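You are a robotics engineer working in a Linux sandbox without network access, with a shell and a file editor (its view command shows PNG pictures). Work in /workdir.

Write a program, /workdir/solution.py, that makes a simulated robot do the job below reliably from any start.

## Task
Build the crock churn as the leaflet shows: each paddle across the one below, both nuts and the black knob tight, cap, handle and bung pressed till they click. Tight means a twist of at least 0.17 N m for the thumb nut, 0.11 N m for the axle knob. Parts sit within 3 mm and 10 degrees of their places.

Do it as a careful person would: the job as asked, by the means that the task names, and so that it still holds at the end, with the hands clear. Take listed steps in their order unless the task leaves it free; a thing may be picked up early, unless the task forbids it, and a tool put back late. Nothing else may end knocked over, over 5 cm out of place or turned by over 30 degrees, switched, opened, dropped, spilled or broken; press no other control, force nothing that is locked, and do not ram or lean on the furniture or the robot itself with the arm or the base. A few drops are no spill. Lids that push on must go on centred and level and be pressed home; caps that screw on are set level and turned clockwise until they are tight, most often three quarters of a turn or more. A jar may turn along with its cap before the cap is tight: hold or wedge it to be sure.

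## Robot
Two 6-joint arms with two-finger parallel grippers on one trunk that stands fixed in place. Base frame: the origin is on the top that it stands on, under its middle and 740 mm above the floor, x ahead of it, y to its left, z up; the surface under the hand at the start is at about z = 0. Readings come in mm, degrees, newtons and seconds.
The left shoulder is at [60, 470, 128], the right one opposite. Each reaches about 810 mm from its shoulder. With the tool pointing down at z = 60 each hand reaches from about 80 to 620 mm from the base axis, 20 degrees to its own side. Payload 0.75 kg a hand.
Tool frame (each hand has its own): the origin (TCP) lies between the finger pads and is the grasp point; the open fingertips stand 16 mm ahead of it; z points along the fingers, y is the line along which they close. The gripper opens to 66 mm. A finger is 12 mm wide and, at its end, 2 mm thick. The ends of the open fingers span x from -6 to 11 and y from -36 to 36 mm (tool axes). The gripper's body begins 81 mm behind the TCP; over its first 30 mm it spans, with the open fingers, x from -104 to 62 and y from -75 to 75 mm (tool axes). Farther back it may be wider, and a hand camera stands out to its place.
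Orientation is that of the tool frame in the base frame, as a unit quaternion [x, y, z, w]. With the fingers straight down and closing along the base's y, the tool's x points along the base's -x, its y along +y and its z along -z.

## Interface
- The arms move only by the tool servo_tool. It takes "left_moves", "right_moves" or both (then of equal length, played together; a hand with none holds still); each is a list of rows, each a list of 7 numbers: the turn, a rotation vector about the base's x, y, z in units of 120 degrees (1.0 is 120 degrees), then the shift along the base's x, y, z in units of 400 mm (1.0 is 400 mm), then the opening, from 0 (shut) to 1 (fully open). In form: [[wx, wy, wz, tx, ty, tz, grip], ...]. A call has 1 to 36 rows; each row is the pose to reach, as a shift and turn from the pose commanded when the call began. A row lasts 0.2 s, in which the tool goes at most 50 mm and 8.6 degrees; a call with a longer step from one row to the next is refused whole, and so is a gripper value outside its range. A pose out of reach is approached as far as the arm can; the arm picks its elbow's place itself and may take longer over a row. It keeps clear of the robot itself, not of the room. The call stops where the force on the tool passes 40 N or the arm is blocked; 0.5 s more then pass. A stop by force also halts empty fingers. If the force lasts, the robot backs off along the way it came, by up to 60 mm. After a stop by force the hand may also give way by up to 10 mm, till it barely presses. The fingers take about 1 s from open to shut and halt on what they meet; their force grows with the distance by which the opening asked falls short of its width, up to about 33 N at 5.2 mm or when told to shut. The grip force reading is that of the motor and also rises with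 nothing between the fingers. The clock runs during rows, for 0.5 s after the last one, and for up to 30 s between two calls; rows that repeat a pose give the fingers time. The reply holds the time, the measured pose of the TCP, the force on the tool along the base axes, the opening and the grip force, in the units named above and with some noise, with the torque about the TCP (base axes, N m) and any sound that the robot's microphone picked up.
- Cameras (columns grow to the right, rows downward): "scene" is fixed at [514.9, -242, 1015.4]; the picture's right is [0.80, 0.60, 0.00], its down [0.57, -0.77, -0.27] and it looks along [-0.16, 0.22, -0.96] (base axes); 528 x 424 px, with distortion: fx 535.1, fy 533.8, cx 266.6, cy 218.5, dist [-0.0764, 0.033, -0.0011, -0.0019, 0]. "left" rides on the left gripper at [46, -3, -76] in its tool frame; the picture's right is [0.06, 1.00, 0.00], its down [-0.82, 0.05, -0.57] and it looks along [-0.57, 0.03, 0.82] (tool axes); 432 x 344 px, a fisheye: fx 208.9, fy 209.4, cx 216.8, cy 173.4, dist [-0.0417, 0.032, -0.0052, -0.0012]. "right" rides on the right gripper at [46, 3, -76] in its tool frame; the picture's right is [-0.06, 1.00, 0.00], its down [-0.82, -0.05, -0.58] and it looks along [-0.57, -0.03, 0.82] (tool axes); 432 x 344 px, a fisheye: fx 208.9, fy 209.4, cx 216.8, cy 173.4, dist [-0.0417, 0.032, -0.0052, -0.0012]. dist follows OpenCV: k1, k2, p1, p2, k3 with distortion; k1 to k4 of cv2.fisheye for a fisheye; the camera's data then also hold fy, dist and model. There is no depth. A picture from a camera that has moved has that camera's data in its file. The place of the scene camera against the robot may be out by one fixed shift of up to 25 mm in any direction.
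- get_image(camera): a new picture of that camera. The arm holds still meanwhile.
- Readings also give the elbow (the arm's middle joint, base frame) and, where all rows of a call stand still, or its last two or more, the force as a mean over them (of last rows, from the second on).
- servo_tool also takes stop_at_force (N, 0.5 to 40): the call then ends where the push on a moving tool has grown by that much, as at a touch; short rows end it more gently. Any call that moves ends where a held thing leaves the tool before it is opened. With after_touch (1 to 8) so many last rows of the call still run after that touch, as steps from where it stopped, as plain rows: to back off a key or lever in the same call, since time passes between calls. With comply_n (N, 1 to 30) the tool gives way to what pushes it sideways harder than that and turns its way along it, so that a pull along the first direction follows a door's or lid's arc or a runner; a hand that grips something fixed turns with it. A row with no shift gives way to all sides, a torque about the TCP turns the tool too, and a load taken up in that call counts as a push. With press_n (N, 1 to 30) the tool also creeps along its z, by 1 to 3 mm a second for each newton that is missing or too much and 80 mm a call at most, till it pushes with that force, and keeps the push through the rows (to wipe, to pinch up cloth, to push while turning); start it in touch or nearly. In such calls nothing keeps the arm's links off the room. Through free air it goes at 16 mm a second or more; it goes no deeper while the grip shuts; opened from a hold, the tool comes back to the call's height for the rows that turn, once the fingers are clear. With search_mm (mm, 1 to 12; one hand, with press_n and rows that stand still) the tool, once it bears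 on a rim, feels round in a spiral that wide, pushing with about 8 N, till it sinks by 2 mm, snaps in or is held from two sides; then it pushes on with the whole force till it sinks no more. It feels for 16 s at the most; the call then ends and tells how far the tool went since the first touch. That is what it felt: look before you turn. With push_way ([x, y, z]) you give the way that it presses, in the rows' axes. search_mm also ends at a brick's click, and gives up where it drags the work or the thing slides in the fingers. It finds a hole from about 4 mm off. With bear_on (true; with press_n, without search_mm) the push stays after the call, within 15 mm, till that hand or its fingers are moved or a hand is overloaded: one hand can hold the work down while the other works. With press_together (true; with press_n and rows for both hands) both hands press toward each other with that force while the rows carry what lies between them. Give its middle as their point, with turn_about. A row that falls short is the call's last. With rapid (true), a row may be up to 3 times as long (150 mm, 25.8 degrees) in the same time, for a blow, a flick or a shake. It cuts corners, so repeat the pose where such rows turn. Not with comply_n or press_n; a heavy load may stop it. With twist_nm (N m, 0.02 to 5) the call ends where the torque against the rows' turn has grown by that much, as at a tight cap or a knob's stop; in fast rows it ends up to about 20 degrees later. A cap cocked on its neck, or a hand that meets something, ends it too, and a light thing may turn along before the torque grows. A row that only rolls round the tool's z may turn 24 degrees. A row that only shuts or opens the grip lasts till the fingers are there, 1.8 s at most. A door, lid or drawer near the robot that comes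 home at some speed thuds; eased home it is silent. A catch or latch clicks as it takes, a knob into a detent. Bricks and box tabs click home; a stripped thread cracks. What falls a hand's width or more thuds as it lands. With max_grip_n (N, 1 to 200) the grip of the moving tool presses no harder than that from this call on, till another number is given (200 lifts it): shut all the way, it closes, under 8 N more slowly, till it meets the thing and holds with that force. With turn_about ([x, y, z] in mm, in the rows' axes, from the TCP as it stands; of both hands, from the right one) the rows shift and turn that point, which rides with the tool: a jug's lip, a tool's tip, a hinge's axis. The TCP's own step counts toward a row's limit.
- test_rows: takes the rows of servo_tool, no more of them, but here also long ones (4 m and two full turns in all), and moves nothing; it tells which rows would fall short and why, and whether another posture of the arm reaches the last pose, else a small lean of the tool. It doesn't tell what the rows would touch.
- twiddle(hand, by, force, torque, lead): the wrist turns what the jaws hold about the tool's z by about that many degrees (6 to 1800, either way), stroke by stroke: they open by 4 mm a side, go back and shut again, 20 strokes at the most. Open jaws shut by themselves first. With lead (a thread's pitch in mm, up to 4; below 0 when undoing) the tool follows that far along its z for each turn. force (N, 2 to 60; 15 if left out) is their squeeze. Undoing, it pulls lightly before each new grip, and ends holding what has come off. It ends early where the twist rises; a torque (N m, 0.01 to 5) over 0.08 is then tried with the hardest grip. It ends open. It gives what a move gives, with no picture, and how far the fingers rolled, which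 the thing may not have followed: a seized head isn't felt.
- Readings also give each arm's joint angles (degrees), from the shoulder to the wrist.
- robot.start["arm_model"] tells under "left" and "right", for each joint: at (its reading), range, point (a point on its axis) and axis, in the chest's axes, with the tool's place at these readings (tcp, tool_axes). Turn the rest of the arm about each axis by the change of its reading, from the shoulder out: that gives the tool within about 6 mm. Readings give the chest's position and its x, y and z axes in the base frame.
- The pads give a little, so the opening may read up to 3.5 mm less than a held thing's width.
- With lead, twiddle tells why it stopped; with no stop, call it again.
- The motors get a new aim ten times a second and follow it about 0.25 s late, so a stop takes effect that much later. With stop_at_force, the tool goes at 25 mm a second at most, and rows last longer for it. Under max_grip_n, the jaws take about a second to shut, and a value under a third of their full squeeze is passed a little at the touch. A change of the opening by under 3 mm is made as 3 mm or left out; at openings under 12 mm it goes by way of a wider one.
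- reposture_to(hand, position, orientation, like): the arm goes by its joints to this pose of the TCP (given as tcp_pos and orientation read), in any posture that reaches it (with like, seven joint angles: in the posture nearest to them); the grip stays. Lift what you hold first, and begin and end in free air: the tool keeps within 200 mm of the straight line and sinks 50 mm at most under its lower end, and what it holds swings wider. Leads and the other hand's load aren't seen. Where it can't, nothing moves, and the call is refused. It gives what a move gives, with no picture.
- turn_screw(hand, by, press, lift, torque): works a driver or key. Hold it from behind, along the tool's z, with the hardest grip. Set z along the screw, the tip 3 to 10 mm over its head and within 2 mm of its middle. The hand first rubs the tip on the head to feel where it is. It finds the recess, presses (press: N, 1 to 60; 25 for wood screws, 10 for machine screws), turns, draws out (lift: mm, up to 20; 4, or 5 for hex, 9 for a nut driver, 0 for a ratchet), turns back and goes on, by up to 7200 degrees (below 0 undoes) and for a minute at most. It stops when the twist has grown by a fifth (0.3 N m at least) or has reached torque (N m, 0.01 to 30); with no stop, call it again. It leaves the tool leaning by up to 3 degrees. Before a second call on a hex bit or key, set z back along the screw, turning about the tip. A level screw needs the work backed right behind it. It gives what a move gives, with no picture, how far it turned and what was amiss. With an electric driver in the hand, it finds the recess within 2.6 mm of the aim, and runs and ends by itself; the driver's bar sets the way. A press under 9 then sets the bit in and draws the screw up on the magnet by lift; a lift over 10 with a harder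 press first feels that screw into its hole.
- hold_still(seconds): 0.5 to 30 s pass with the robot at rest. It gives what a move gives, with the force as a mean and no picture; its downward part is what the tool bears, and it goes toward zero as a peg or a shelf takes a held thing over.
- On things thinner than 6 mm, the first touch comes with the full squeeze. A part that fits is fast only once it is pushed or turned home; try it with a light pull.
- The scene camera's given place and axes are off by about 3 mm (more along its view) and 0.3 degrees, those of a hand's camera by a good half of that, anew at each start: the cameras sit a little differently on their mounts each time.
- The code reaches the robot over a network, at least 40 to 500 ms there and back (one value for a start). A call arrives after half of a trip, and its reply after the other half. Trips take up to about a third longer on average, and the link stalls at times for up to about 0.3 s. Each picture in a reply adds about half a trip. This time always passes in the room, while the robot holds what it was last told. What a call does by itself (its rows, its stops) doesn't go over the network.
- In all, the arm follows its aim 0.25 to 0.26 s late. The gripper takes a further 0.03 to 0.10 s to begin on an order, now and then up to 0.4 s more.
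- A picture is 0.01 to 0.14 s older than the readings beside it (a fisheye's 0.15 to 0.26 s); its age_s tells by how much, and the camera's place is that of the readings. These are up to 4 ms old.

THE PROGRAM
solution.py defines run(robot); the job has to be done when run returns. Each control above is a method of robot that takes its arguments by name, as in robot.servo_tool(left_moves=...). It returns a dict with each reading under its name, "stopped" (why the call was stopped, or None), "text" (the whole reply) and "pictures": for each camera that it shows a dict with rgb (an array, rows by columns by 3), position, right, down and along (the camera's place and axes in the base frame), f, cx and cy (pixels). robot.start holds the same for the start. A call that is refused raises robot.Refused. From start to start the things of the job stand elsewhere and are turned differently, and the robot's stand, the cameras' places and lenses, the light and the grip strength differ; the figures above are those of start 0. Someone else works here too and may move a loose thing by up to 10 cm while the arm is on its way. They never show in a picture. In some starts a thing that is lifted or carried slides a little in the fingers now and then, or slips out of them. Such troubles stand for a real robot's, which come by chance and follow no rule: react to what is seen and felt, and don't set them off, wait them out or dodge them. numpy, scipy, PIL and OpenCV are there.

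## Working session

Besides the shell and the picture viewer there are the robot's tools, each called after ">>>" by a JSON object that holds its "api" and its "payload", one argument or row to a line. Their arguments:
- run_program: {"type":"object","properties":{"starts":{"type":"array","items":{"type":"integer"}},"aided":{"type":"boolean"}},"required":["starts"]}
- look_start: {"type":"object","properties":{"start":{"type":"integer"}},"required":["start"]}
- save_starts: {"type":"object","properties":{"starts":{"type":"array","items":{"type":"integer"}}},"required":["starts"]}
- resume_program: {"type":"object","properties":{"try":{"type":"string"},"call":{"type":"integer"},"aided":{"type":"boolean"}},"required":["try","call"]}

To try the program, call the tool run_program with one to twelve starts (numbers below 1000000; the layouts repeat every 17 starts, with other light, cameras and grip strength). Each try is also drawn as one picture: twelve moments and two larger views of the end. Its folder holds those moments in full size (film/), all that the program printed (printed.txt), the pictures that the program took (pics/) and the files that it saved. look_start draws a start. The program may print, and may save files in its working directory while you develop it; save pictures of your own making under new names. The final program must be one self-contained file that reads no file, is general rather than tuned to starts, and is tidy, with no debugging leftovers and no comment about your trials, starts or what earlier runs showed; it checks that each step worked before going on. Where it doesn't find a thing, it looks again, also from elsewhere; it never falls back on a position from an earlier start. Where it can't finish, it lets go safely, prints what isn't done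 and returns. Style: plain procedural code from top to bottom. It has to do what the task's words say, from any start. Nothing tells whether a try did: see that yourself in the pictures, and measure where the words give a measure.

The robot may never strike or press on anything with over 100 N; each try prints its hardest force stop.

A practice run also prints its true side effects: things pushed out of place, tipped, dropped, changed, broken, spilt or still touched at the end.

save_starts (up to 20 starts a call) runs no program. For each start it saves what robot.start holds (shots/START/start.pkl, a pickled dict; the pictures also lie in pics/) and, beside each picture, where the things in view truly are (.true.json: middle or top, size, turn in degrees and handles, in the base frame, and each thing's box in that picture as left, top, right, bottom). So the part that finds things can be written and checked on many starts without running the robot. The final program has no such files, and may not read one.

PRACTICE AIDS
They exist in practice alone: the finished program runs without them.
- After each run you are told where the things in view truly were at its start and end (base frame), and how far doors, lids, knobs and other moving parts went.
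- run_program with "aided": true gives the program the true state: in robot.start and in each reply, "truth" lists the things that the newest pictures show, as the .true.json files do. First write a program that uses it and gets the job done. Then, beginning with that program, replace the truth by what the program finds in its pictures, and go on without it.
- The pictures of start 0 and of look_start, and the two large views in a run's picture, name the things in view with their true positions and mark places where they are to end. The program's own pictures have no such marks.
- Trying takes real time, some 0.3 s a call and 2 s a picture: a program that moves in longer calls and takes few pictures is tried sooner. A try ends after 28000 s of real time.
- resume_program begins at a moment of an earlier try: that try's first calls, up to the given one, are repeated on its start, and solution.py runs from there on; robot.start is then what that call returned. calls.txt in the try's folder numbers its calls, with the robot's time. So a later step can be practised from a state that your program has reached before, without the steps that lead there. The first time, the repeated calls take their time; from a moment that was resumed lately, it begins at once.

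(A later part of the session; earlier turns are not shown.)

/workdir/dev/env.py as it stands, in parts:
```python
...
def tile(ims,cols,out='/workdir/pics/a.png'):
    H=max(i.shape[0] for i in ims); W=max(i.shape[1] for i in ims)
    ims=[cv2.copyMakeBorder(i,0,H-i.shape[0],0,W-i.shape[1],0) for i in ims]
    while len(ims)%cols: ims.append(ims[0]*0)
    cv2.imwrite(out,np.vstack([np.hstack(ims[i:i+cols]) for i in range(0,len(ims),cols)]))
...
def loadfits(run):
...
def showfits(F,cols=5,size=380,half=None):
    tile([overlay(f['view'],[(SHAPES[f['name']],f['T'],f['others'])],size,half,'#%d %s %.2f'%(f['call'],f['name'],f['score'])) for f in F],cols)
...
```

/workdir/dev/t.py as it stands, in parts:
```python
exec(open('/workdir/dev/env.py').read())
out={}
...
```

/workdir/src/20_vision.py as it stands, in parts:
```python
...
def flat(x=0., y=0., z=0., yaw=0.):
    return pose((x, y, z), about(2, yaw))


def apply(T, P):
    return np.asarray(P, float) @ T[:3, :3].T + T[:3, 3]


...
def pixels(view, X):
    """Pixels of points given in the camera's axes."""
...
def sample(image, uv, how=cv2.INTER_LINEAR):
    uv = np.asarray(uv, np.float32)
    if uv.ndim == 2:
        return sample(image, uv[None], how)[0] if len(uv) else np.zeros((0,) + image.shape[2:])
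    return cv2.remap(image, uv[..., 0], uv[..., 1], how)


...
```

View /workdir/pics/a.png

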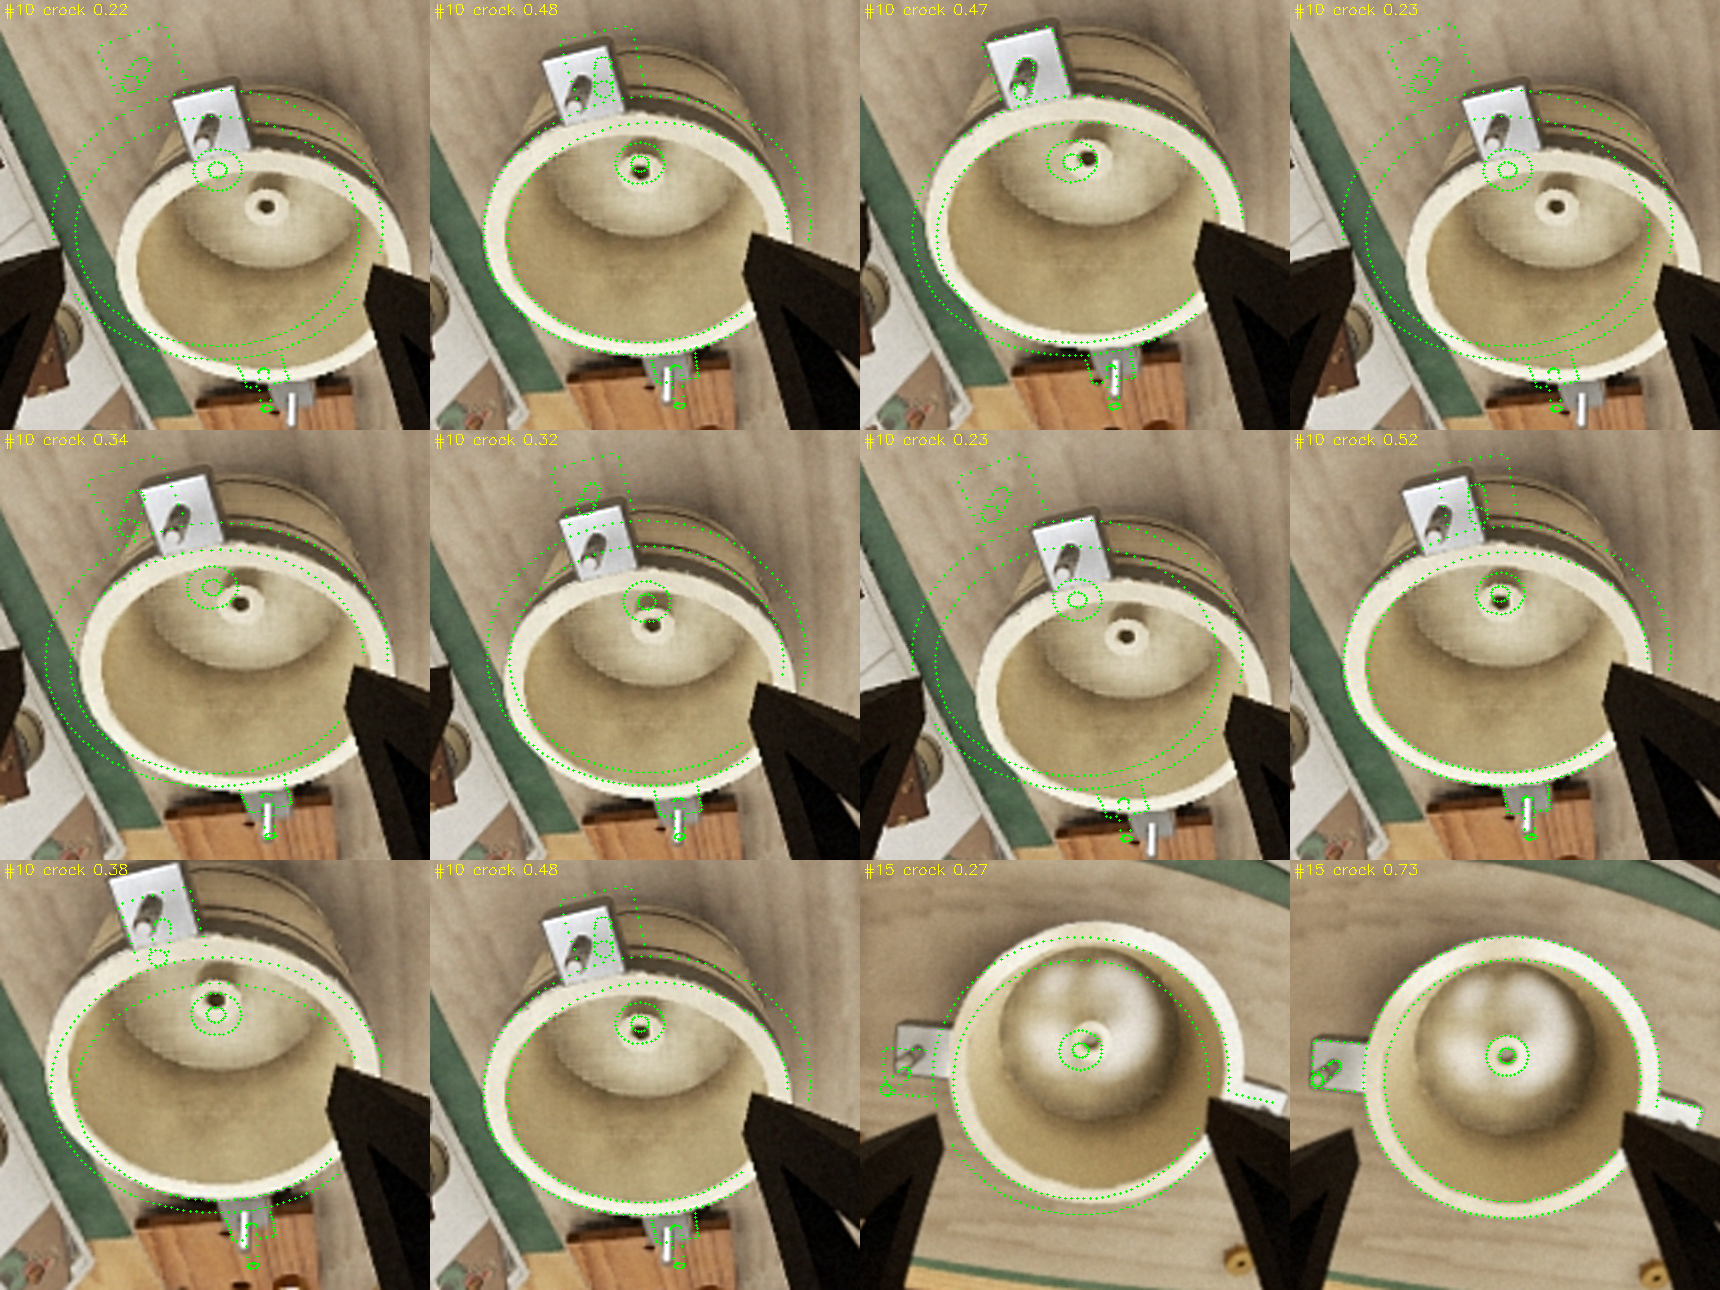

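```bash
cd /workdir; sed -n 470,556p runs/029_start208/trace.txt | grep -v "settle" | cut -c1-150 | tail -62
```

```text
 833.7 #430 roll by 11 roll 131.0 Tz 0.11 gap 23.8 gf 28.9 tool [-73.5 -0.2 111.6 | tilt 0.2 0.8 yaw -35.3] 
 834.7 #431 roll by 11 roll 141.8 Tz 0.14 gap 23.8 gf 29.1 tool [-73.2 0.1 111.6 | tilt 0.2 0.8 yaw -46.1] 
 835.6 #432 roll by 11 roll 152.8 Tz 0.17 gap 23.8 gf 29.3 tool [-72.8 0.4 111.5 | tilt 0.3 0.7 yaw -56.9] 
 836.7 #433 set_jaws 37.5 -> 37.8 
 838.4 #434 roll by -103 roll 51.4 Tz -0.06 gap 37.8 gf 0.0 tool [-73.3 -1.6 114.4 | tilt 0.2 0.3 yaw 44.4] 
 840.1 #435 roll by -103 roll -51.1 Tz -0.08 gap 37.8 gf 0.0 tool [-71.6 -3.0 115.0 | tilt 0.2 0.1 yaw 147.1] 
 841.9 #436 roll by -103 roll -154.4 Tz -0.08 gap 37.8 gf 0.0 tool [-69.9 -1.7 111.9 | tilt 0.3 0.3 yaw -109.5] 
 841.9 #437 see_landmark 0.72 [320.3 -62.6 135.    7. ]
 841.9 #437 see_built nut 0.76 [-71.2 -1.3 95.8 | tilt -0.1 -0.6 yaw -1.0]
 845.0 #438 dip h 7.0 at 5.6 err 1.28 -0.89 -> tool [-70.0 -0.4 119.5 | tilt 0.3 -1.0 yaw -109.8] Fz -1 
 846.7 #439 dip h 0.0 at 0.7 err -0.67 0.05 -> tool [-70.2 1.7 114.6 | tilt 0.2 0.1 yaw -110.1] Fz -1 
 847.8 #440 set_jaws 0.0 -> 23.8 
 848.7 #441 roll by 11 roll -143.6 Tz 0.18 gap 23.8 gf 28.9 tool [-70.4 0.9 114.6 | tilt 0.2 -0.1 yaw -120.8] 
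 849.6 #442 roll by 3 roll -141.0 Tz 0.20 gap 23.8 gf 29.5 tool [-70.3 0.9 114.6 | tilt 0.2 -0.0 yaw -123.5] 
 850.5 #443 roll by 3 roll -137.6 Tz 0.16 gap 23.8 gf 28.8 tool [-70.2 0.8 114.6 | tilt 0.1 -0.0 yaw -126.8] 
 851.6 #444 roll by 11 roll -126.7 Tz 0.10 gap 23.8 gf 28.9 tool [-69.8 1.1 114.5 | tilt 0.2 -0.1 yaw -137.7] 
 852.5 #445 roll by 11 roll -115.8 Tz 0.14 gap 23.8 gf 29.1 tool [-69.7 0.9 114.5 | tilt 0.2 -0.2 yaw -148.6] 
 853.4 #446 roll by 11 roll -104.8 Tz 0.13 gap 23.5 gf 29.7 tool [-69.6 0.6 114.3 | tilt 0.2 -0.2 yaw -159.6] 
 854.3 #447 roll by 11 roll -93.7 Tz 0.22 gap 23.5 gf 29.0 tool [-68.9 0.1 114.7 | tilt 0.2 -0.1 yaw -170.6] 
 855.2 #448 roll by 3 roll -90.6 Tz 0.13 gap 23.0 gf 29.4 tool [-68.9 0.1 114.8 | tilt 0.3 -0.0 yaw -173.8] 
 856.1 #449 roll by 11 roll -80.1 Tz 0.31 gap 22.4 gf 28.5 tool [-68.7 -0.4 114.8 | tilt 0.2 -0.1 yaw 175.8] 
 857.0 #450 roll by 3 roll -76.7 Tz 0.27 gap 22.4 gf 29.8 tool [-68.9 -0.4 114.5 | tilt 0.2 -0.2 yaw 172.3] 
 857.9 #451 roll by 3 roll -73.5 Tz 0.32 gap 22.4 gf 28.9 tool [-68.9 -0.5 114.6 | tilt 0.1 -0.1 yaw 169.2] 
 858.9 #452 roll by 3 roll -70.9 Tz 0.32 gap 22.4 gf 29.2 tool [-68.9 -0.5 114.6 | tilt -0.1 -0.0 yaw 166.8] 
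 860.0 #453 set_jaws 37.5 -> 37.2 
 862.1 #454 go right miss [0.1 0.9 1.7] F [-2.9, -2.7, -2.6]  
 864.1 #455 travel right miss [2.1 1.6 0.6]
 864.1 #456 see_landmark 0.85 [320.6 -63.2 134.5   7. ]
 864.1 #456 see_built nut 0.76 [-71.6 -0.7 97.0 | tilt -0.3 -0.5 yaw -1.0]
 864.1 #456 check nut None TRUTH 
== CHECKPOINT nut call 455 t 864.1
----- 7 nut
 864.1 #456 plan_way nut left cost 33 
 870.1 #458 travel right miss [-3.5  2.3  3.6]
 873.8 #459 travel left miss [-0.5  1.5 -2.6]
 873.8 #460 see_lying nut True 0.77 [200.7 -140.8 0.0 | tilt 0.0 0.0 yaw -134.5]
 878.0 #462 dip h 15.0 at 14.7 err 0.67 0.27 -> tool [195.1 -140.7 32.8 | tilt -2.3 0.4 yaw 0.5] Fz -1 
 878.0 #463 see_lying nut True 0.65 [201.6 -137.0 0.0 | tilt 0.0 0.0 yaw -134.6]
 883.0 #465 dip h 15.0 at 15.8 err 0.23 0.00 -> tool [195.3 -136.6 33.9 | tilt -2.4 0.5 yaw 0.6] Fz -1 
 885.5 #466 dip h 0.0 at 0.4 err -1.28 -0.52 -> tool [197.8 -136.6 18.4 | tilt -0.3 0.5 yaw -0.0] Fz 1 
 886.8 #467 set_jaws 0.0 -> 23.8 
 888.9 #468 go left miss [-2.7  0.8  1.7] F [2.2, -0.8, -2.6] [200.1 -136.2 31.3 | tilt 0.3 0.1 yaw -134.3] 
 888.9 #469 see_held nut 0.70 [ 4.23  0.01 17.06] rot [ -1.4   0.  134.5] gap 23.8
 892.8 #470 travel left miss [ 1.2  0.3 -3.2]
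 892.8 #471 see_held nut 0.70 [ 4.33  0.   16.96] rot [ -1.   -0.  134.5] gap 23.8
 892.8 #471 see_landmark 0.49 [321.  -69.4 134.9   7.5]
 892.8 #471 see_built crock 0.00 [-0.4 0.6 -0.1 | tilt 0.0 0.0 yaw -1.0]
 897.4 #473 dip h 8.0 at 9.5 err -1.09 0.66 -> [68.2 -0.8 113.3 | tilt 1.7 -0.1 yaw -150.9] Fz 0 
 897.4 #474 see_held nut 0.61 [ 4.03 -0.09 17.36] rot [ -1.5  -0.1 134.2] gap 23.8
 897.4 #474 see_landmark 0.54 [320.8 -68.6 135.3   7.3]
 897.4 #474 see_built crock 0.00 [-0.4 0.6 -0.1 | tilt 0.0 0.0 yaw -1.0]
 900.9 #475 dip h -7.0 at -3.7 err 1.65 0.21 -> [71.3 -1.3 100.1 | tilt 0.1 0.4 yaw -151.0] Fz -3 
 900.9 #475 touch nut 0 0 -> 5.3 (entry 9.0)
 902.0 #476 set_jaws 37.5 -> 37.8 
 903.5 #477 roll by -77 roll -77.3 Tz -0.07 gap 37.8 gf 0.1 tool [65.9 1.0 117.3 | tilt 1.1 -0.5 yaw 58.8] 
 905.0 #478 roll by -77 roll -154.3 Tz -0.09 gap 37.8 gf 0.6 tool [68.6 -0.6 109.0 | tilt 1.8 -0.9 yaw 135.8] 
 905.0 #479 see_landmark 0.40 [320.8 -68.6 135.3   7.3]
TROUBLE the churn is not where it was @ 905.0 #479 put_in/screw_home/straddle/see_churn []
Trouble with the nut: the churn is not where it was.
 906.6 #480 set_jaws 37.8 -> 37.8 
 909.1 #481 go left miss [0.1 0.4 4.9] F [-6.7, 16.8, -5.2]  
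 915.4 #483 travel left miss [ 0.2 -2.3  6.3]
```

```bash
cd /workdir; for s in 201 202 203 204 205 206 209 210 211; do echo == $s; grep "see_built \(pinion\|wheel\|shaft\)" runs/029_start$s/trace.txt | awk '{k=$4; v=$NF; printf "%s:%s:%s ", substr(k,1,2),$5,v} END{print ""}' | sed 's/\]//g' | cut -c1-600; grep "see_held pinion\|see_lying pinion" runs/029_start$s/trace.txt | cut -c1-110 | head -4; done; cat runs/029_start203/printed.txt | head
```

```text
== 201
sh:0.77:-87.3 sh:0.85:-87.6 sh:0.78:-88.8 sh:0.37:-88.8 sh:0.35:-88.8 sh:0.38:-88.8 sh:0.65:-88.4 sh:0.56:-89.1 sh:0.52:-88.9 sh:0.75:-88.9 sh:0.61:-88.6 sh:0.59:0.7 sh:0.58:0.8 sh:0.00:0.8 pi:0.87:179.0 sh:0.59:0.8 sh:0.00:0.8 wh:0.78:1.2 wh:0.78:0.2 wh:0.83:0.5 
 933.8 #578 see_lying pinion True 0.73 [155.2 -61.1 0.0 | tilt 0.0 0.0 yaw -175.5]
 937.7 #581 see_lying pinion True 0.59 [155.3 -60.8 0.0 | tilt 0.0 0.0 yaw -175.4]
 943.5 #585 see_held pinion 0.54 [ 4.62  0.18 17.42] rot [   6.4    1.4 -161.5] gap 27.3
 946.4 #587 see_held pinion 0.58 [ 3.77  0.18 18.13] rot [   3.2    0.6 -163.3] gap 27.3
== 202
sh:0.29:-0.0 sh:0.27:-0.0 sh:0.28:-0.0 sh:0.20:-0.0 sh:0.63:-175.9 sh:0.68:-177.2 sh:0.71:-177.8 sh:0.58:-177.7 sh:0.49:-177.8 sh:0.34:-177.8 sh:0.35:-177.8 sh:0.52:-177.7 sh:0.51:-177.8 sh:0.55:2.5 sh:0.53:2.5 sh:0.00:2.5 pi:0.79:3.7 sh:0.59:2.5 sh:0.00:2.5 wh:0.78:0.4 wh:0.82:-0.3 wh:0.87:-0.1 wh:0.80:-0.8 
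1057.0 #629 see_lying pinion True 0.71 [158.2 -65.9 0.0 | tilt 0.0 0.0 yaw -176.5]
1061.1 #632 see_lying pinion True 0.59 [157.0 -64.2 0.0 | tilt 0.0 0.0 yaw -176.9]
1066.6 #636 see_held pinion 0.64 [ 4.17  0.02 17.78] rot [  -1.    -0.9 -127.7] gap 27.3
1071.3 #638 see_held pinion 0.64 [ 3.29  0.12 18.97] rot [  -2.    -0.6 -124. ] gap 27.3
== 203
sh:0.68:91.7 sh:0.78:91.2 sh:0.66:92.0 sh:0.67:92.9 sh:0.60:92.9 sh:0.67:92.5 sh:0.55:92.6 sh:0.46:92.4 sh:0.44:92.4 sh:0.68:91.7 sh:0.51:91.7 sh:0.61:91.8 sh:0.54:91.9 sh:0.59:92.1 sh:0.45:91.8 sh:0.42:92.0 sh:0.55:1.9 sh:0.50:2.0 sh:0.00:2.0 sh:0.48:2.1 sh:0.00:2.1 sh:0.00:2.1 pi:0.80:175.4 sh:0.60:2.1 sh:0.00:2.1 wh:0.73:1.4 wh:0.80:-8.6 wh:0.82:-8.4 wh:0.76:-8.2 
1216.0 #630 see_lying pinion True 0.71 [149.7 -68.1 0.0 | tilt 0.0 0.0 yaw -178.5]
1220.6 #633 see_lying pinion True 0.62 [149.7 -68.1 0.0 | tilt 0.0 0.0 yaw -179.2]
1227.0 #637 see_held pinion 0.54 [ 0.94  0.26 20.43] rot [   1.9    0.6 -165.9] gap 27.0
1231.3 #639 see_held pinion 0.59 [ 1.58  0.01 20.75] rot [  4.8  -0.9 165.8] gap 27.0
== 204
sh:0.76:4.6 sh:0.64:4.2 sh:0.56:4.1 sh:0.69:3.3 sh:0.64:3.4 sh:0.69:3.7 sh:0.49:3.4 sh:0.60:4.1 sh:0.49:4.0 sh:0.52:3.7 sh:0.45:3.7 sh:0.00:3.7 pi:0.89:4.0 sh:0.45:3.7 sh:0.00:3.7 sh:0.55:3.7 wh:0.68:-0.4 wh:0.76:-1.2 wh:0.82:0.1 wh:0.72:0.0 
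 935.2 #463 see_lying pinion True 0.79 [142.7 -78.8 0.0 | tilt 0.0 0.0 yaw -3.0]
 940.4 #466 see_lying pinion True 0.67 [142.7 -78.9 0.0 | tilt 0.0 0.0 yaw -3.1]
 947.5 #470 see_held pinion 0.58 [ 2.68 -0.2  19.28] rot [  0.3  -1.1 125.9] gap 27.3
 951.9 #472 see_held pinion 0.67 [ 2.49 -0.21 19.61] rot [ -0.1  -1.6 125.9] gap 27.3
== 205
sh:0.71:-176.4 sh:0.56:-177.0 sh:0.59:-177.1 sh:0.74:-177.1 sh:0.37:-177.1 sh:0.41:-177.1 sh:0.40:-177.1 sh:0.62:-177.5 sh:0.56:-177.7 sh:0.59:3.2 sh:0.42:3.2 sh:0.00:3.2 pi:0.81:-176.6 sh:0.45:3.2 sh:0.00:3.2 sh:0.50:3.2 sh:0.51:3.2 wh:0.65:2.3 wh:0.78:1.0 wh:0.80:1.4 
 887.8 #497 see_lying pinion False 0.64 [150.7 -70.5 0.0 | tilt 0.0 0.0 yaw -178.3]
 938.2 #523 see_lying pinion True 0.67 [115.9 -2.5 0.0 | tilt 0.0 0.0 yaw -177.6]
 942.2 #526 see_lying pinion True 0.65 [116.1 -2.2 0.0 | tilt 0.0 0.0 yaw -178.6]
 948.1 #530 see_held pinion 0.53 [ 5.69 -0.63 20.97] rot [ 15.4  -4.  164.1] gap 27.2
== 206
sh:0.78:-177.9 sh:0.67:-178.4 sh:0.67:-178.5 sh:0.59:-178.5 sh:0.53:-178.7 sh:0.64:-178.5 sh:0.50:-178.1 sh:0.62:-178.1 sh:0.48:-178.1 sh:0.55:2.4 sh:0.54:2.5 sh:0.00:2.5 pi:0.86:-177.9 sh:0.54:2.4 sh:0.00:2.4 sh:0.55:2.5 sh:0.52:2.4 wh:0.74:-7.8 wh:0.79:-8.8 wh:0.78:-8.2 wh:0.80:-8.4 wh:0.78:-7.8 
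 987.5 #632 see_lying pinion True 0.75 [158.9 -53.0 0.0 | tilt 0.0 0.0 yaw -172.3]
 991.5 #635 see_lying pinion True 0.68 [159.1 -52.8 0.0 | tilt 0.0 0.0 yaw -173.0]
 997.7 #639 see_held pinion 0.56 [ 2.95 -0.09 19.56] rot [   3.5    0.6 -162. ] gap 27.2
1000.9 #641 see_held pinion 0.56 [ 2.53  0.14 20.32] rot [   2.7    0.1 -163.9] gap 27.2
== 209
sh:0.63:94.1 sh:0.74:93.3 sh:0.72:92.5 sh:0.36:92.5 sh:0.36:92.5 sh:0.46:92.6 sh:0.41:92.6 sh:0.37:92.6 sh:0.33:92.6 sh:0.58:92.5 sh:0.51:2.5 sh:0.46:2.4 sh:0.00:2.4 pi:0.79:-177.7 sh:0.56:2.5 sh:0.00:2.5 wh:0.73:0.4 wh:0.81:-0.1 wh:0.83:-0.2 
 983.6 #622 see_lying pinion True 0.64 [151.4 -66.5 0.0 | tilt 0.0 0.0 yaw 73.8]
 986.8 #624 see_lying pinion True 0.74 [151.2 -66.5 0.0 | tilt 0.0 0.0 yaw 1.6]
 990.1 #626 see_lying pinion True 0.72 [151.2 -66.5 0.0 | tilt 0.0 0.0 yaw 1.6]
 994.3 #629 see_lying pinion True 0.72 [151.2 -66.3 0.0 | tilt 0.0 0.0 yaw 1.4]
== 210
sh:0.70:-176.2 sh:0.56:-177.0 sh:0.65:-177.5 sh:0.51:-177.0 sh:0.40:-177.0 sh:0.53:-177.2 sh:0.48:-177.5 sh:0.65:-177.6 sh:0.58:-177.6 sh:0.45:2.0 sh:0.47:2.0 sh:0.00:2.0 pi:0.83:-178.3 sh:0.53:2.0 sh:0.00:2.0 wh:0.69:1.2 wh:0.77:-0.7 wh:0.81:0.3 
1038.5 #585 see_lying pinion True 0.72 [150.7 -69.1 0.0 | tilt 0.0 0.0 yaw -179.2]
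1042.9 #588 see_lying pinion True 0.65 [150.6 -69.3 0.0 | tilt 0.0 0.0 yaw -179.7]
1048.9 #592 see_held pinion 0.57 [ 3.49  0.11 19.93] rot [   4.5    1.1 -162.6] gap 27.2
1052.3 #594 see_held pinion 0.57 [ 3.02  0.12 19.86] rot [   2.3   -0.1 -158.8] gap 27.2
== 211
sh:0.67:-176.8 sh:0.68:-177.5 sh:0.69:-178.3 sh:0.54:-178.2 sh:0.48:-178.2 sh:0.57:-178.1 sh:0.46:-178.3 sh:0.58:-178.3 sh:0.53:-178.1 sh:0.57:1.9 pi:0.20:1.9 pi:0.22:1.9 pi:0.21:1.9 sh:0.56:1.9 sh:0.00:1.9 pi:0.85:-177.1 sh:0.57:1.9 sh:0.00:1.9 sh:0.54:1.9 wh:0.76:-6.7 wh:0.80:-6.7 wh:0.82:-6.7 
 943.5 #571 see_lying pinion True 0.70 [153.8 -61.7 0.0 | tilt 0.0 0.0 yaw -175.0]
 947.6 #574 see_lying pinion True 0.62 [154.0 -61.3 0.0 | tilt 0.0 0.0 yaw -177.2]
 953.2 #578 see_held pinion 0.57 [ 3.52  0.12 19.25] rot [   6.7    0.3 -160.3] gap 27.3
 957.7 #580 see_held pinion 0.69 [ 2.13  0.15 20.51] rot [   1.9    0.9 -162.8] gap 27.3
```

```bash
cd /workdir; cat > /tmp/a.py <<'E'
exec(open('/workdir/dev/env.py').read())
import re
ims=[]
for s in (203,206,211,210):
    run='029_start%d'%s
    L,F=loadfits(run)
    W=[f for f in F if f['name']=='wheel' and f['score']>.6 and f['prior'] is not None and (f['C']@f['T'])[2,3]>80]
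    calls=sorted(set(f['call'] for f in W))
    for c in (calls[0],calls[1]):
        f=[f for f in W if f['call']==c][-1]
        v=f['view']; C=f['C']; P=(C@f['T'])@flat(0,-22,8)
        g=np.arange(-220,221)*.25
        X=apply(inv(C)@f['base']@flat(0,22,(inv(f['base'])@P)[2,3]),np.stack([*np.meshgrid(g,-g),np.zeros((len(g),len(g)))],-1))
        im=sample(v['image'],pixels(v,X),cv2.INTER_CUBIC).clip(0,255).astype(np.uint8)[...,::-1].copy()
        cv2.putText(im,'%d #%d'%(s,c),(3,14),0,.5,(0,255,255),1); ims.append(im)
tile(ims,4)
E
python /tmp/a.py; ./show 029_start206 1080 1200 150 | grep -A12 "touch wheel" | head -30
```

```text
(no output)
```

View /workdir/pics/a.png

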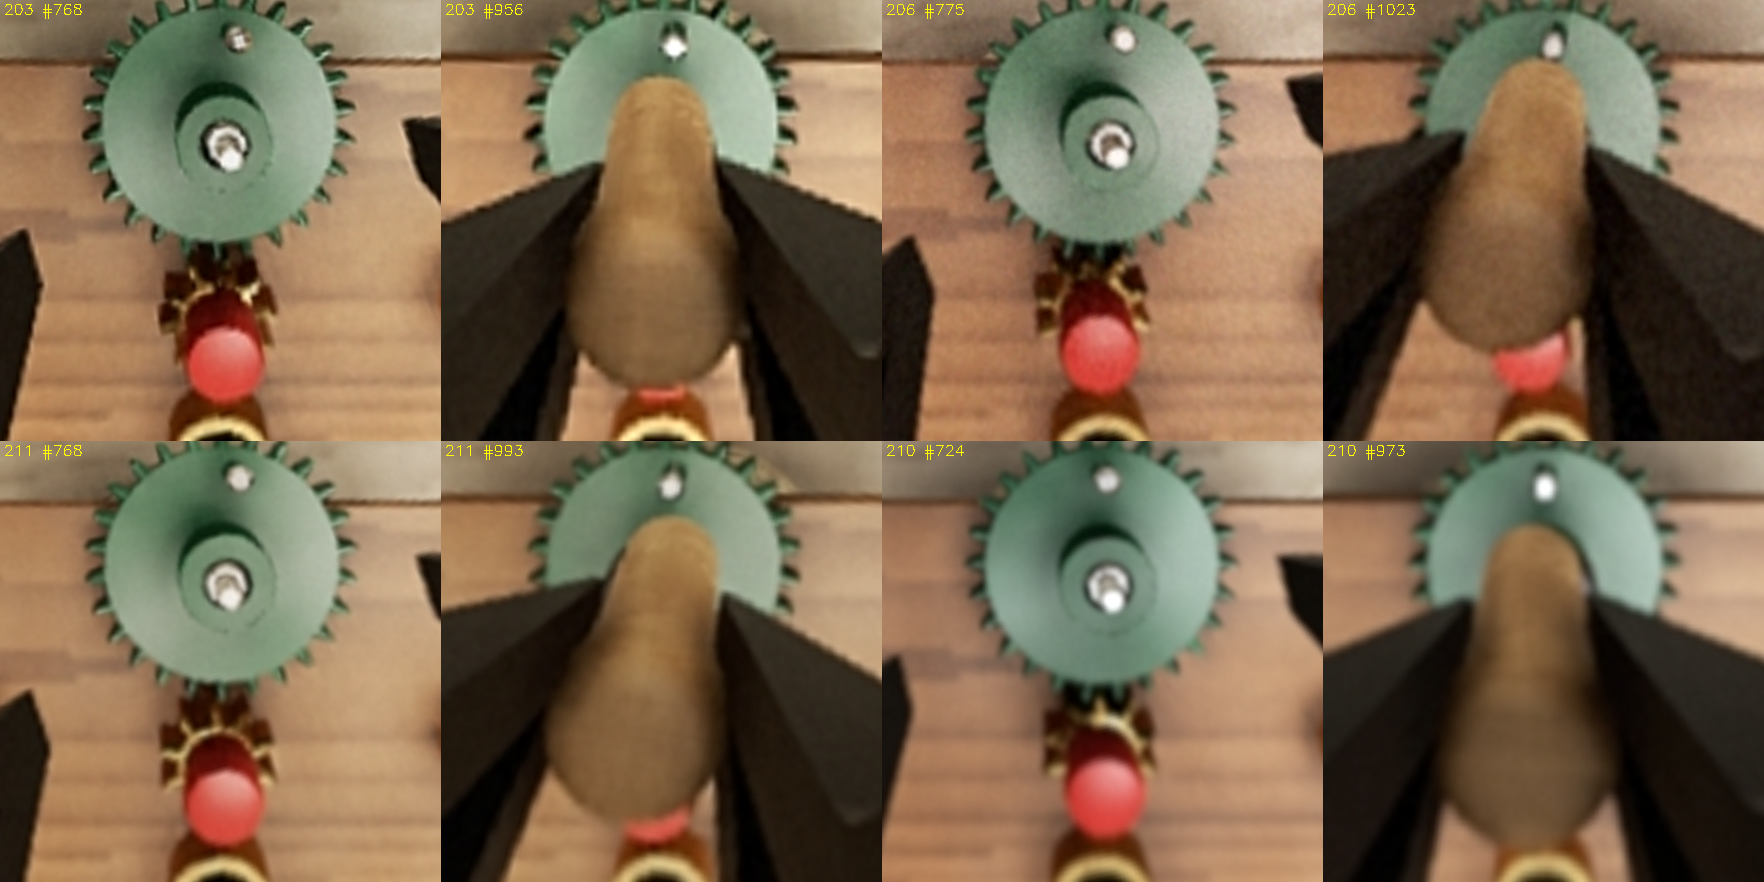

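```bash
cd /workdir; for s in 203 206 211 210; do echo == $s; grep -B3 -A9 "touch wheel" runs/029_start$s/trace.txt | grep -v "settle\|see_landmark" | cut -c1-150; done
```

```text
== 203
1486.2 #762 dip h -7.0 at -7.0 err 0.57 0.19 -> [-0.0 46.2 108.5 | tilt 0.1 -0.5 yaw 0.3] Fz -1 
1486.2 #762 touch wheel 0 0 -> 14.0 (entry 21.0)
1488.8 #763 go right miss [-0.1  0.6  3.5] F [-1.0, -1.0, 3.9] [-0.0 46.7 95.0 | tilt -0.0 -0.4 yaw 0.4] 
1490.7 #764 go right miss [-0.1  1.1  3.4] F [1.7, 4.8, 5.1] [0.0 46.5 94.9 | tilt -0.2 0.2 yaw 0.1] 
1492.7 #765 set_jaws 29.6 -> 30.1 
1495.3 #766 go right miss [-1.1  1.1  2.7] F [1.0, 2.7, -1.4]  
1497.2 #767 travel right miss [-0.3  0.1 -1.8]
1497.2 #768 see_built wheel 0.73 [-0.3 45.9 94.3 | tilt 0.2 -0.1 yaw 1.4]
1497.2 #768 check wheel None TRUTH 
== CHECKPOINT wheel call 767 t 1497.2
== 206
1231.5 #769 dip h -7.0 at -8.1 err -0.27 0.14 -> [0.2 45.4 107.4 | tilt 0.7 -0.7 yaw 0.3] Fz -2 
1231.5 #769 touch wheel 0 0 -> 12.9 (entry 21.0)
1233.8 #770 go right miss [-0.2  0.4  4.2] F [0.3, -0.1, 4.6] [0.0 45.6 95.7 | tilt 0.6 -0.4 yaw 0.3] 
1235.5 #771 go right miss [-0.1  0.6  5. ] F [-0.6, -1.9, 0.0] [-0.1 46.0 96.5 | tilt -0.2 0.4 yaw -0.3] 
1236.5 #772 set_jaws 29.6 -> 29.9 
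1239.0 #773 go right miss [-0.7  2.3  1.7] F [-2.2, -2.2, -3.2]  
1240.8 #774 travel right miss [-0.3 -0.7  0.1]
1240.8 #775 see_built wheel 0.74 [-0.1 45.6 94.9 | tilt -0.1 0.1 yaw -7.8]
1240.8 #775 check wheel None TRUTH 
== CHECKPOINT wheel call 774 t 1240.8
== 211
1288.9 #762 dip h -7.0 at -6.6 err -0.53 0.21 -> [0.3 45.1 108.9 | tilt 0.7 -0.9 yaw -0.0] Fz -4 
1288.9 #762 touch wheel 0 0 -> 14.4 (entry 21.0)
1291.4 #763 go right miss [-0.4  0.6  6.3] F [-5.9, -10.3, 1.2] [0.0 45.5 97.8 | tilt 0.5 -0.5 yaw -0.1] 
1293.4 #764 go right miss [ 0.5 -0.1  5.5] F [2.5, 5.3, 3.7] [0.5 45.4 97.0 | tilt 0.1 -0.0 yaw -0.2] 
1294.5 #765 set_jaws 29.6 -> 30.1 
1296.9 #766 go right miss [ 2.1 -4.   4.2] F [3.8, 8.7, 2.7]  
1298.6 #767 travel right miss [-1.6  3.1  1.9]
1298.6 #768 see_built wheel 0.76 [0.4 46.0 94.6 | tilt 0.5 0.4 yaw -6.7]
1298.6 #768 check wheel None TRUTH 
== CHECKPOINT wheel call 767 t 1298.6
== 210
1287.7 #718 dip h -7.0 at -5.1 err 0.51 0.13 -> [0.1 46.1 110.4 | tilt 0.0 -0.2 yaw 0.3] Fz -1 
1287.7 #718 touch wheel 0 0 -> 15.9 (entry 21.0)
1290.2 #719 go right miss [0.2 0.7 4.1] F [2.0, 6.0, 6.3] [0.3 46.6 95.5 | tilt 0.1 0.3 yaw 0.4] 
1292.0 #720 go right miss [0.4 0.8 3.9] F [4.6, 7.0, 5.7] [0.4 46.0 95.4 | tilt -0.2 0.6 yaw 0.1] 
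1293.1 #721 set_jaws 29.6 -> 29.5 
1295.7 #722 go right miss [-0.2  3.1  2.1] F [-0.4, -0.6, -2.1]  
1297.6 #723 travel right miss [-0.3 -2.4 -2. ]
1297.6 #724 see_built wheel 0.69 [-0.0 45.6 94.9 | tilt 0.7 0.6 yaw 1.2]
1297.6 #724 check wheel None TRUTH 
== CHECKPOINT wheel call 723 t 1297.6
```

```bash
cd /workdir; for s in 201 202 203 204 205 206 209 210 211; do echo == $s; grep "see_lying wheel\|see_held wheel\|plan_way wheel" runs/029_start$s/trace.txt | cut -c1-110; done; cat > /tmp/a.py <<'E'
exec(open('/workdir/dev/env.py').read())
import re
sel=[]
for s in (203,206,211,210):
    run='029_start%d'%s
    L,F=loadfits(run)
    W=[f for f in F if f['name']=='wheel' and f['prior'] is None and np.ndim(f['spread'])==2]
    calls=sorted(set(f['call'] for f in W))
    for c in (calls[-3],calls[-1]):
        sel.append(max([f for f in W if f['call']==c],key=lambda f:f['score']))
showfits(sel,4,440)
E
python /tmp/a.py
```

```text
== 201
1089.5 #671 plan_way wheel left cost 61 relay gap 66
1102.0 #676 see_lying wheel True 0.70 [271.7 46.6 0.0 | tilt 0.0 0.0 yaw 5.5]
1105.9 #679 see_lying wheel True 0.69 [271.6 47.1 0.0 | tilt 0.0 0.0 yaw 5.1]
1111.7 #683 see_held wheel 0.55 [ 1.68 -0.05 26.41] rot [  0.4  -0.4 -45.1] gap 21.4
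1114.1 #685 see_held wheel 0.62 [ 1.62  0.06 26.57] rot [  0.4  -0.  -45.1] gap 21.4
1122.0 #689 plan_way wheel right cost 40 
1134.4 #694 see_lying wheel True 0.79 [226.6 81.0 0.0 | tilt 0.0 0.0 yaw 19.3]
1137.6 #697 see_lying wheel True 0.77 [226.9 81.4 0.0 | tilt 0.0 0.0 yaw 19.9]
1144.8 #702 see_held wheel 0.69 [ 3.95 -0.02 26.63] rot [  0.4   0.1 112.1] gap 20.2
1148.5 #704 see_held wheel 0.68 [ 3.89 -0.01 26.77] rot [  0.2   0.1 112.7] gap 20.2
1152.4 #707 see_held wheel 0.69 [ 3.87  0.02 26.75] rot [  0.2   0.2 112.4] gap 20.2
== 202
1202.8 #713 plan_way wheel left cost 75 relay gap 66
1215.4 #718 see_lying wheel True 0.62 [270.0 36.9 0.0 | tilt 0.0 0.0 yaw 4.3]
1219.3 #721 see_lying wheel True 0.56 [270.4 38.4 0.0 | tilt 0.0 0.0 yaw 4.1]
1225.4 #725 see_held wheel 0.62 [ 0.72  0.25 24.9 ] rot [  3.3   0.6 -18.9] gap 20.1
1227.8 #727 see_held wheel 0.58 [ 0.34  0.41 25.46] rot [  3.1   1.1 -28.8] gap 20.1
1234.9 #731 plan_way wheel right cost 55 
1247.5 #736 see_lying wheel True 0.80 [235.1 88.2 0.0 | tilt 0.0 0.0 yaw 0.5]
1251.3 #739 see_lying wheel True 0.83 [235.0 88.2 0.0 | tilt 0.0 0.0 yaw 0.1]
1257.2 #743 see_held wheel 0.59 [ 3.32 -0.08 25.08] rot [  6.    0.  113.9] gap 20.1
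1260.6 #745 see_held wheel 0.66 [ 3.18 -0.09 25.23] rot [  5.6  -0.3 112.6] gap 20.1
1264.8 #748 see_held wheel 0.68 [ 3.22 -0.09 25.2 ] rot [  5.6  -0.2 112.9] gap 20.1
== 203
1409.6 #726 plan_way wheel left cost 62 relay gap 66
1423.6 #731 see_lying wheel True 0.76 [271.8 35.3 0.0 | tilt 0.0 0.0 yaw 1.6]
1428.4 #734 see_lying wheel True 0.71 [271.7 35.4 0.0 | tilt 0.0 0.0 yaw 1.5]
1435.5 #738 see_held wheel 0.60 [ 2.39  0.09 25.09] rot [ -0.4   0.5 -25. ] gap 21.4
1439.0 #740 see_held wheel 0.71 [ 2.4   0.12 25.16] rot [ -0.8   0.4 -45. ] gap 21.4
1448.0 #744 plan_way wheel right cost 39 
1461.4 #749 see_lying wheel True 0.80 [226.4 71.1 0.0 | tilt 0.0 0.0 yaw 1.6]
1466.4 #752 see_lying wheel True 0.76 [227.0 70.9 0.0 | tilt 0.0 0.0 yaw 2.3]
1473.0 #756 see_held wheel 0.69 [ 4.85 -0.14 26.07] rot [  0.6  -0.3 106. ] gap 20.7
1477.3 #758 see_held wheel 0.65 [ 4.96 -0.13 25.94] rot [  1.   -0.4 106. ] gap 20.7
1482.3 #761 see_held wheel 0.66 [ 4.92 -0.15 25.98] rot [  1.2  -0.4 105.3] gap 20.5
== 204
1053.3 #522 plan_way wheel left cost 33 
1058.1 #524 see_lying wheel True 0.66 [272.8 14.5 0.0 | tilt 0.0 0.0 yaw -171.8]
1058.1 #524 plan_way wheel left cost 43 
1062.1 #526 see_lying wheel True 0.69 [272.7 14.9 0.0 | tilt 0.0 0.0 yaw -146.0]
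1062.1 #526 plan_way wheel left cost 45 
1065.6 #528 see_lying wheel True 0.75 [272.8 14.3 0.0 | tilt 0.0 0.0 yaw -2.5]
1065.6 #528 plan_way wheel left cost 33 
1070.1 #530 see_lying wheel True 0.72 [272.9 14.5 0.0 | tilt 0.0 0.0 yaw -3.7]
1075.5 #533 see_lying wheel True 0.71 [272.6 15.5 0.0 | tilt 0.0 0.0 yaw -2.3]
1083.0 #537 see_held wheel 0.63 [ 1.5  -0.05 25.53] rot [-0.2 -0.2 90. ] gap 21.3
1088.0 #539 see_held wheel 0.57 [ 1.52 -0.25 25.23] rot [-0.4 -0.8 90.1] gap 21.3
1093.3 #542 see_held wheel 0.55 [ 1.57 -0.15 25.32] rot [-0.1 -0.7 90.2] gap 21.3
== 205
1114.0 #623 plan_way wheel left cost 63 relay gap 66
1127.2 #628 see_lying wheel True 0.76 [272.4 35.9 0.0 | tilt 0.0 0.0 yaw 2.3]
1131.3 #631 see_lying wheel True 0.65 [273.1 36.3 0.0 | tilt 0.0 0.0 yaw 2.2]
1137.6 #635 see_held wheel 0.64 [ 2.24  0.1  25.34] rot [  0.    0.5 -29.1] gap 20.1
1140.1 #637 see_held wheel 0.61 [ 2.48  0.2  25.  ] rot [  0.3   0.6 -39.1] gap 20.1
1147.8 #641 plan_way wheel right cost 40 
1160.4 #646 see_lying wheel True 0.70 [226.7 71.5 0.0 | tilt 0.0 0.0 yaw -15.2]
1160.4 #646 plan_way wheel right cost 38 
1162.9 #648 see_lying wheel True 0.67 [226.7 71.8 0.0 | tilt 0.0 0.0 yaw -14.4]
1167.0 #651 see_lying wheel True 0.64 [226.5 71.5 0.0 | tilt 0.0 0.0 yaw -13.8]
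1173.1 #655 see_held wheel 0.54 [ 2.42 -0.17 25.24] rot [  0.   -0.3 106.2] gap 20.7
1177.1 #657 see_held wheel 0.50 [ 2.47 -0.19 25.13] rot [ -0.7  -0.1 116.9] gap 20.1
1181.2 #660 see_held wheel 0.53 [ 2.26 -0.14 25.4 ] rot [ -0.5  -0.2 114.5] gap 20.1
== 206
1161.5 #732 plan_way wheel left cost 62 relay gap 66
1174.6 #737 see_lying wheel True 0.77 [268.8 63.5 0.0 | tilt 0.0 0.0 yaw 8.1]
1178.7 #740 see_lying wheel True 0.72 [269.1 63.2 0.0 | tilt 0.0 0.0 yaw 8.0]
1185.0 #744 see_held wheel 0.66 [ 2.77  0.2  25.19] rot [ -0.1   0.7 -49.2] gap 20.7
1187.5 #746 see_held wheel 0.61 [ 2.97  0.17 24.86] rot [ -0.2   0.7 -39.2] gap 20.7
1195.2 #750 plan_way wheel right cost 40 
1207.9 #755 see_lying wheel True 0.74 [219.7 94.6 0.0 | tilt 0.0 0.0 yaw 13.9]
1212.1 #758 see_lying wheel True 0.74 [219.6 94.6 0.0 | tilt 0.0 0.0 yaw 13.8]
1219.9 #763 see_held wheel 0.69 [ 1.15 -0.18 24.67] rot [ -0.1  -0.8 105.5] gap 20.7
1223.9 #765 see_held wheel 0.59 [ 1.62 -0.04 24.07] rot [  0.3  -0.3 105.2] gap 20.7
1228.1 #768 see_held wheel 0.61 [ 1.48 -0.22 24.21] rot [  0.1  -0.7 105. ] gap 20.7
== 209
1150.6 #720 plan_way wheel left cost 63 relay gap 66
1163.2 #725 see_lying wheel True 0.77 [270.9 40.5 0.0 | tilt 0.0 0.0 yaw 2.5]
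1167.0 #728 see_lying wheel True 0.72 [270.7 40.7 0.0 | tilt 0.0 0.0 yaw 2.3]
1173.0 #732 see_held wheel 0.61 [ 3.11  0.07 24.36] rot [ -0.1   0.1 -25. ] gap 21.6
1175.6 #734 see_held wheel 0.68 [ 3.21  0.13 24.28] rot [-0.2  0.3 -5. ] gap 21.6
1183.8 #738 plan_way wheel right cost 41 
1196.2 #743 see_lying wheel True 0.78 [232.6 72.0 0.0 | tilt 0.0 0.0 yaw 42.2]
1196.2 #743 plan_way wheel right cost 42 
1199.2 #745 see_lying wheel True 0.85 [232.1 71.9 0.0 | tilt 0.0 0.0 yaw 43.3]
1203.2 #748 see_lying wheel True 0.77 [232.1 72.4 0.0 | tilt 0.0 0.0 yaw 42.9]
1210.3 #753 see_held wheel 0.66 [ 2.19 -0.12 24.67] rot [ -0.1  -0.2 105.2] gap 20.9
1214.1 #755 see_held wheel 0.64 [ 2.36 -0.15 24.41] rot [ -0.1  -0.3 105.5] gap 20.9
1218.2 #758 see_held wheel 0.71 [ 2.45 -0.17 24.33] rot [  0.1  -0.3 106. ] gap 20.9
1224.1 #761 see_held wheel 0.70 [ 2.48 -0.1  24.63] rot [  2.6   0.1 113.3] gap 20.2
== 210
1212.5 #680 plan_way wheel left cost 60 relay gap 66
1226.3 #685 see_lying wheel True 0.75 [273.0 32.4 0.0 | tilt 0.0 0.0 yaw 0.9]
1230.7 #688 see_lying wheel True 0.73 [272.7 32.4 0.0 | tilt 0.0 0.0 yaw 0.7]
1237.3 #692 see_held wheel 0.66 [ 2.96 -0.09 25.36] rot [  0.4  -0.  -24.6] gap 21.6
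1240.5 #694 see_held wheel 0.72 [ 2.76  0.14 25.69] rot [ 0.1  0.3 -4.5] gap 21.6
1248.9 #698 plan_way wheel right cost 35 
1262.0 #703 see_lying wheel True 0.73 [226.2 70.9 0.0 | tilt 0.0 0.0 yaw 41.7]
1262.0 #703 plan_way wheel right cost 35 
1264.9 #705 see_lying wheel True 0.78 [226.2 70.7 0.0 | tilt 0.0 0.0 yaw 42.5]
1269.3 #708 see_lying wheel True 0.64 [226.2 70.7 0.0 | tilt 0.0 0.0 yaw 42.4]
1275.6 #712 see_held wheel 0.54 [ 4.22 -0.22 26.76] rot [ 0.8 -0.7 90.5] gap 21.6
1279.8 #714 see_held wheel 0.52 [ 4.45 -0.22 26.41] rot [ 0.9 -0.9 90.5] gap 21.6
1283.9 #717 see_held wheel 0.53 [ 4.51 -0.27 26.46] rot [ 1.1 -1.  90.3] gap 21.6
== 211
1221.3 #726 plan_way wheel left cost 64 relay gap 66
1234.6 #731 see_lying wheel True 0.78 [267.4 44.0 0.0 | tilt 0.0 0.0 yaw 3.5]
1238.7 #734 see_lying wheel True 0.76 [267.7 43.7 0.0 | tilt 0.0 0.0 yaw 2.9]
1244.9 #738 see_held wheel 0.67 [ 1.26 -0.19 23.67] rot [ -0.7  -0.4 -44.5] gap 21.6
1247.8 #740 see_held wheel 0.71 [ 1.19 -0.05 23.8 ] rot [ -0.7  -0.1 -44.7] gap 21.6
1255.0 #744 plan_way wheel right cost 42 
1267.8 #749 see_lying wheel True 0.74 [224.7 81.0 0.0 | tilt 0.0 0.0 yaw 19.9]
1271.7 #752 see_lying wheel True 0.77 [224.8 80.4 0.0 | tilt 0.0 0.0 yaw 20.2]
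1277.5 #756 see_held wheel 0.63 [ 2.47 -0.14 28.01] rot [  0.   -0.5 104.8] gap 20.8
1281.5 #758 see_held wheel 0.65 [ 2.7  -0.16 27.48] rot [  0.   -0.5 106. ] gap 20.8
1285.5 #761 see_held wheel 0.61 [ 2.68 -0.18 27.6 ] rot [  0.2  -0.6 106.1] gap 20.8
```

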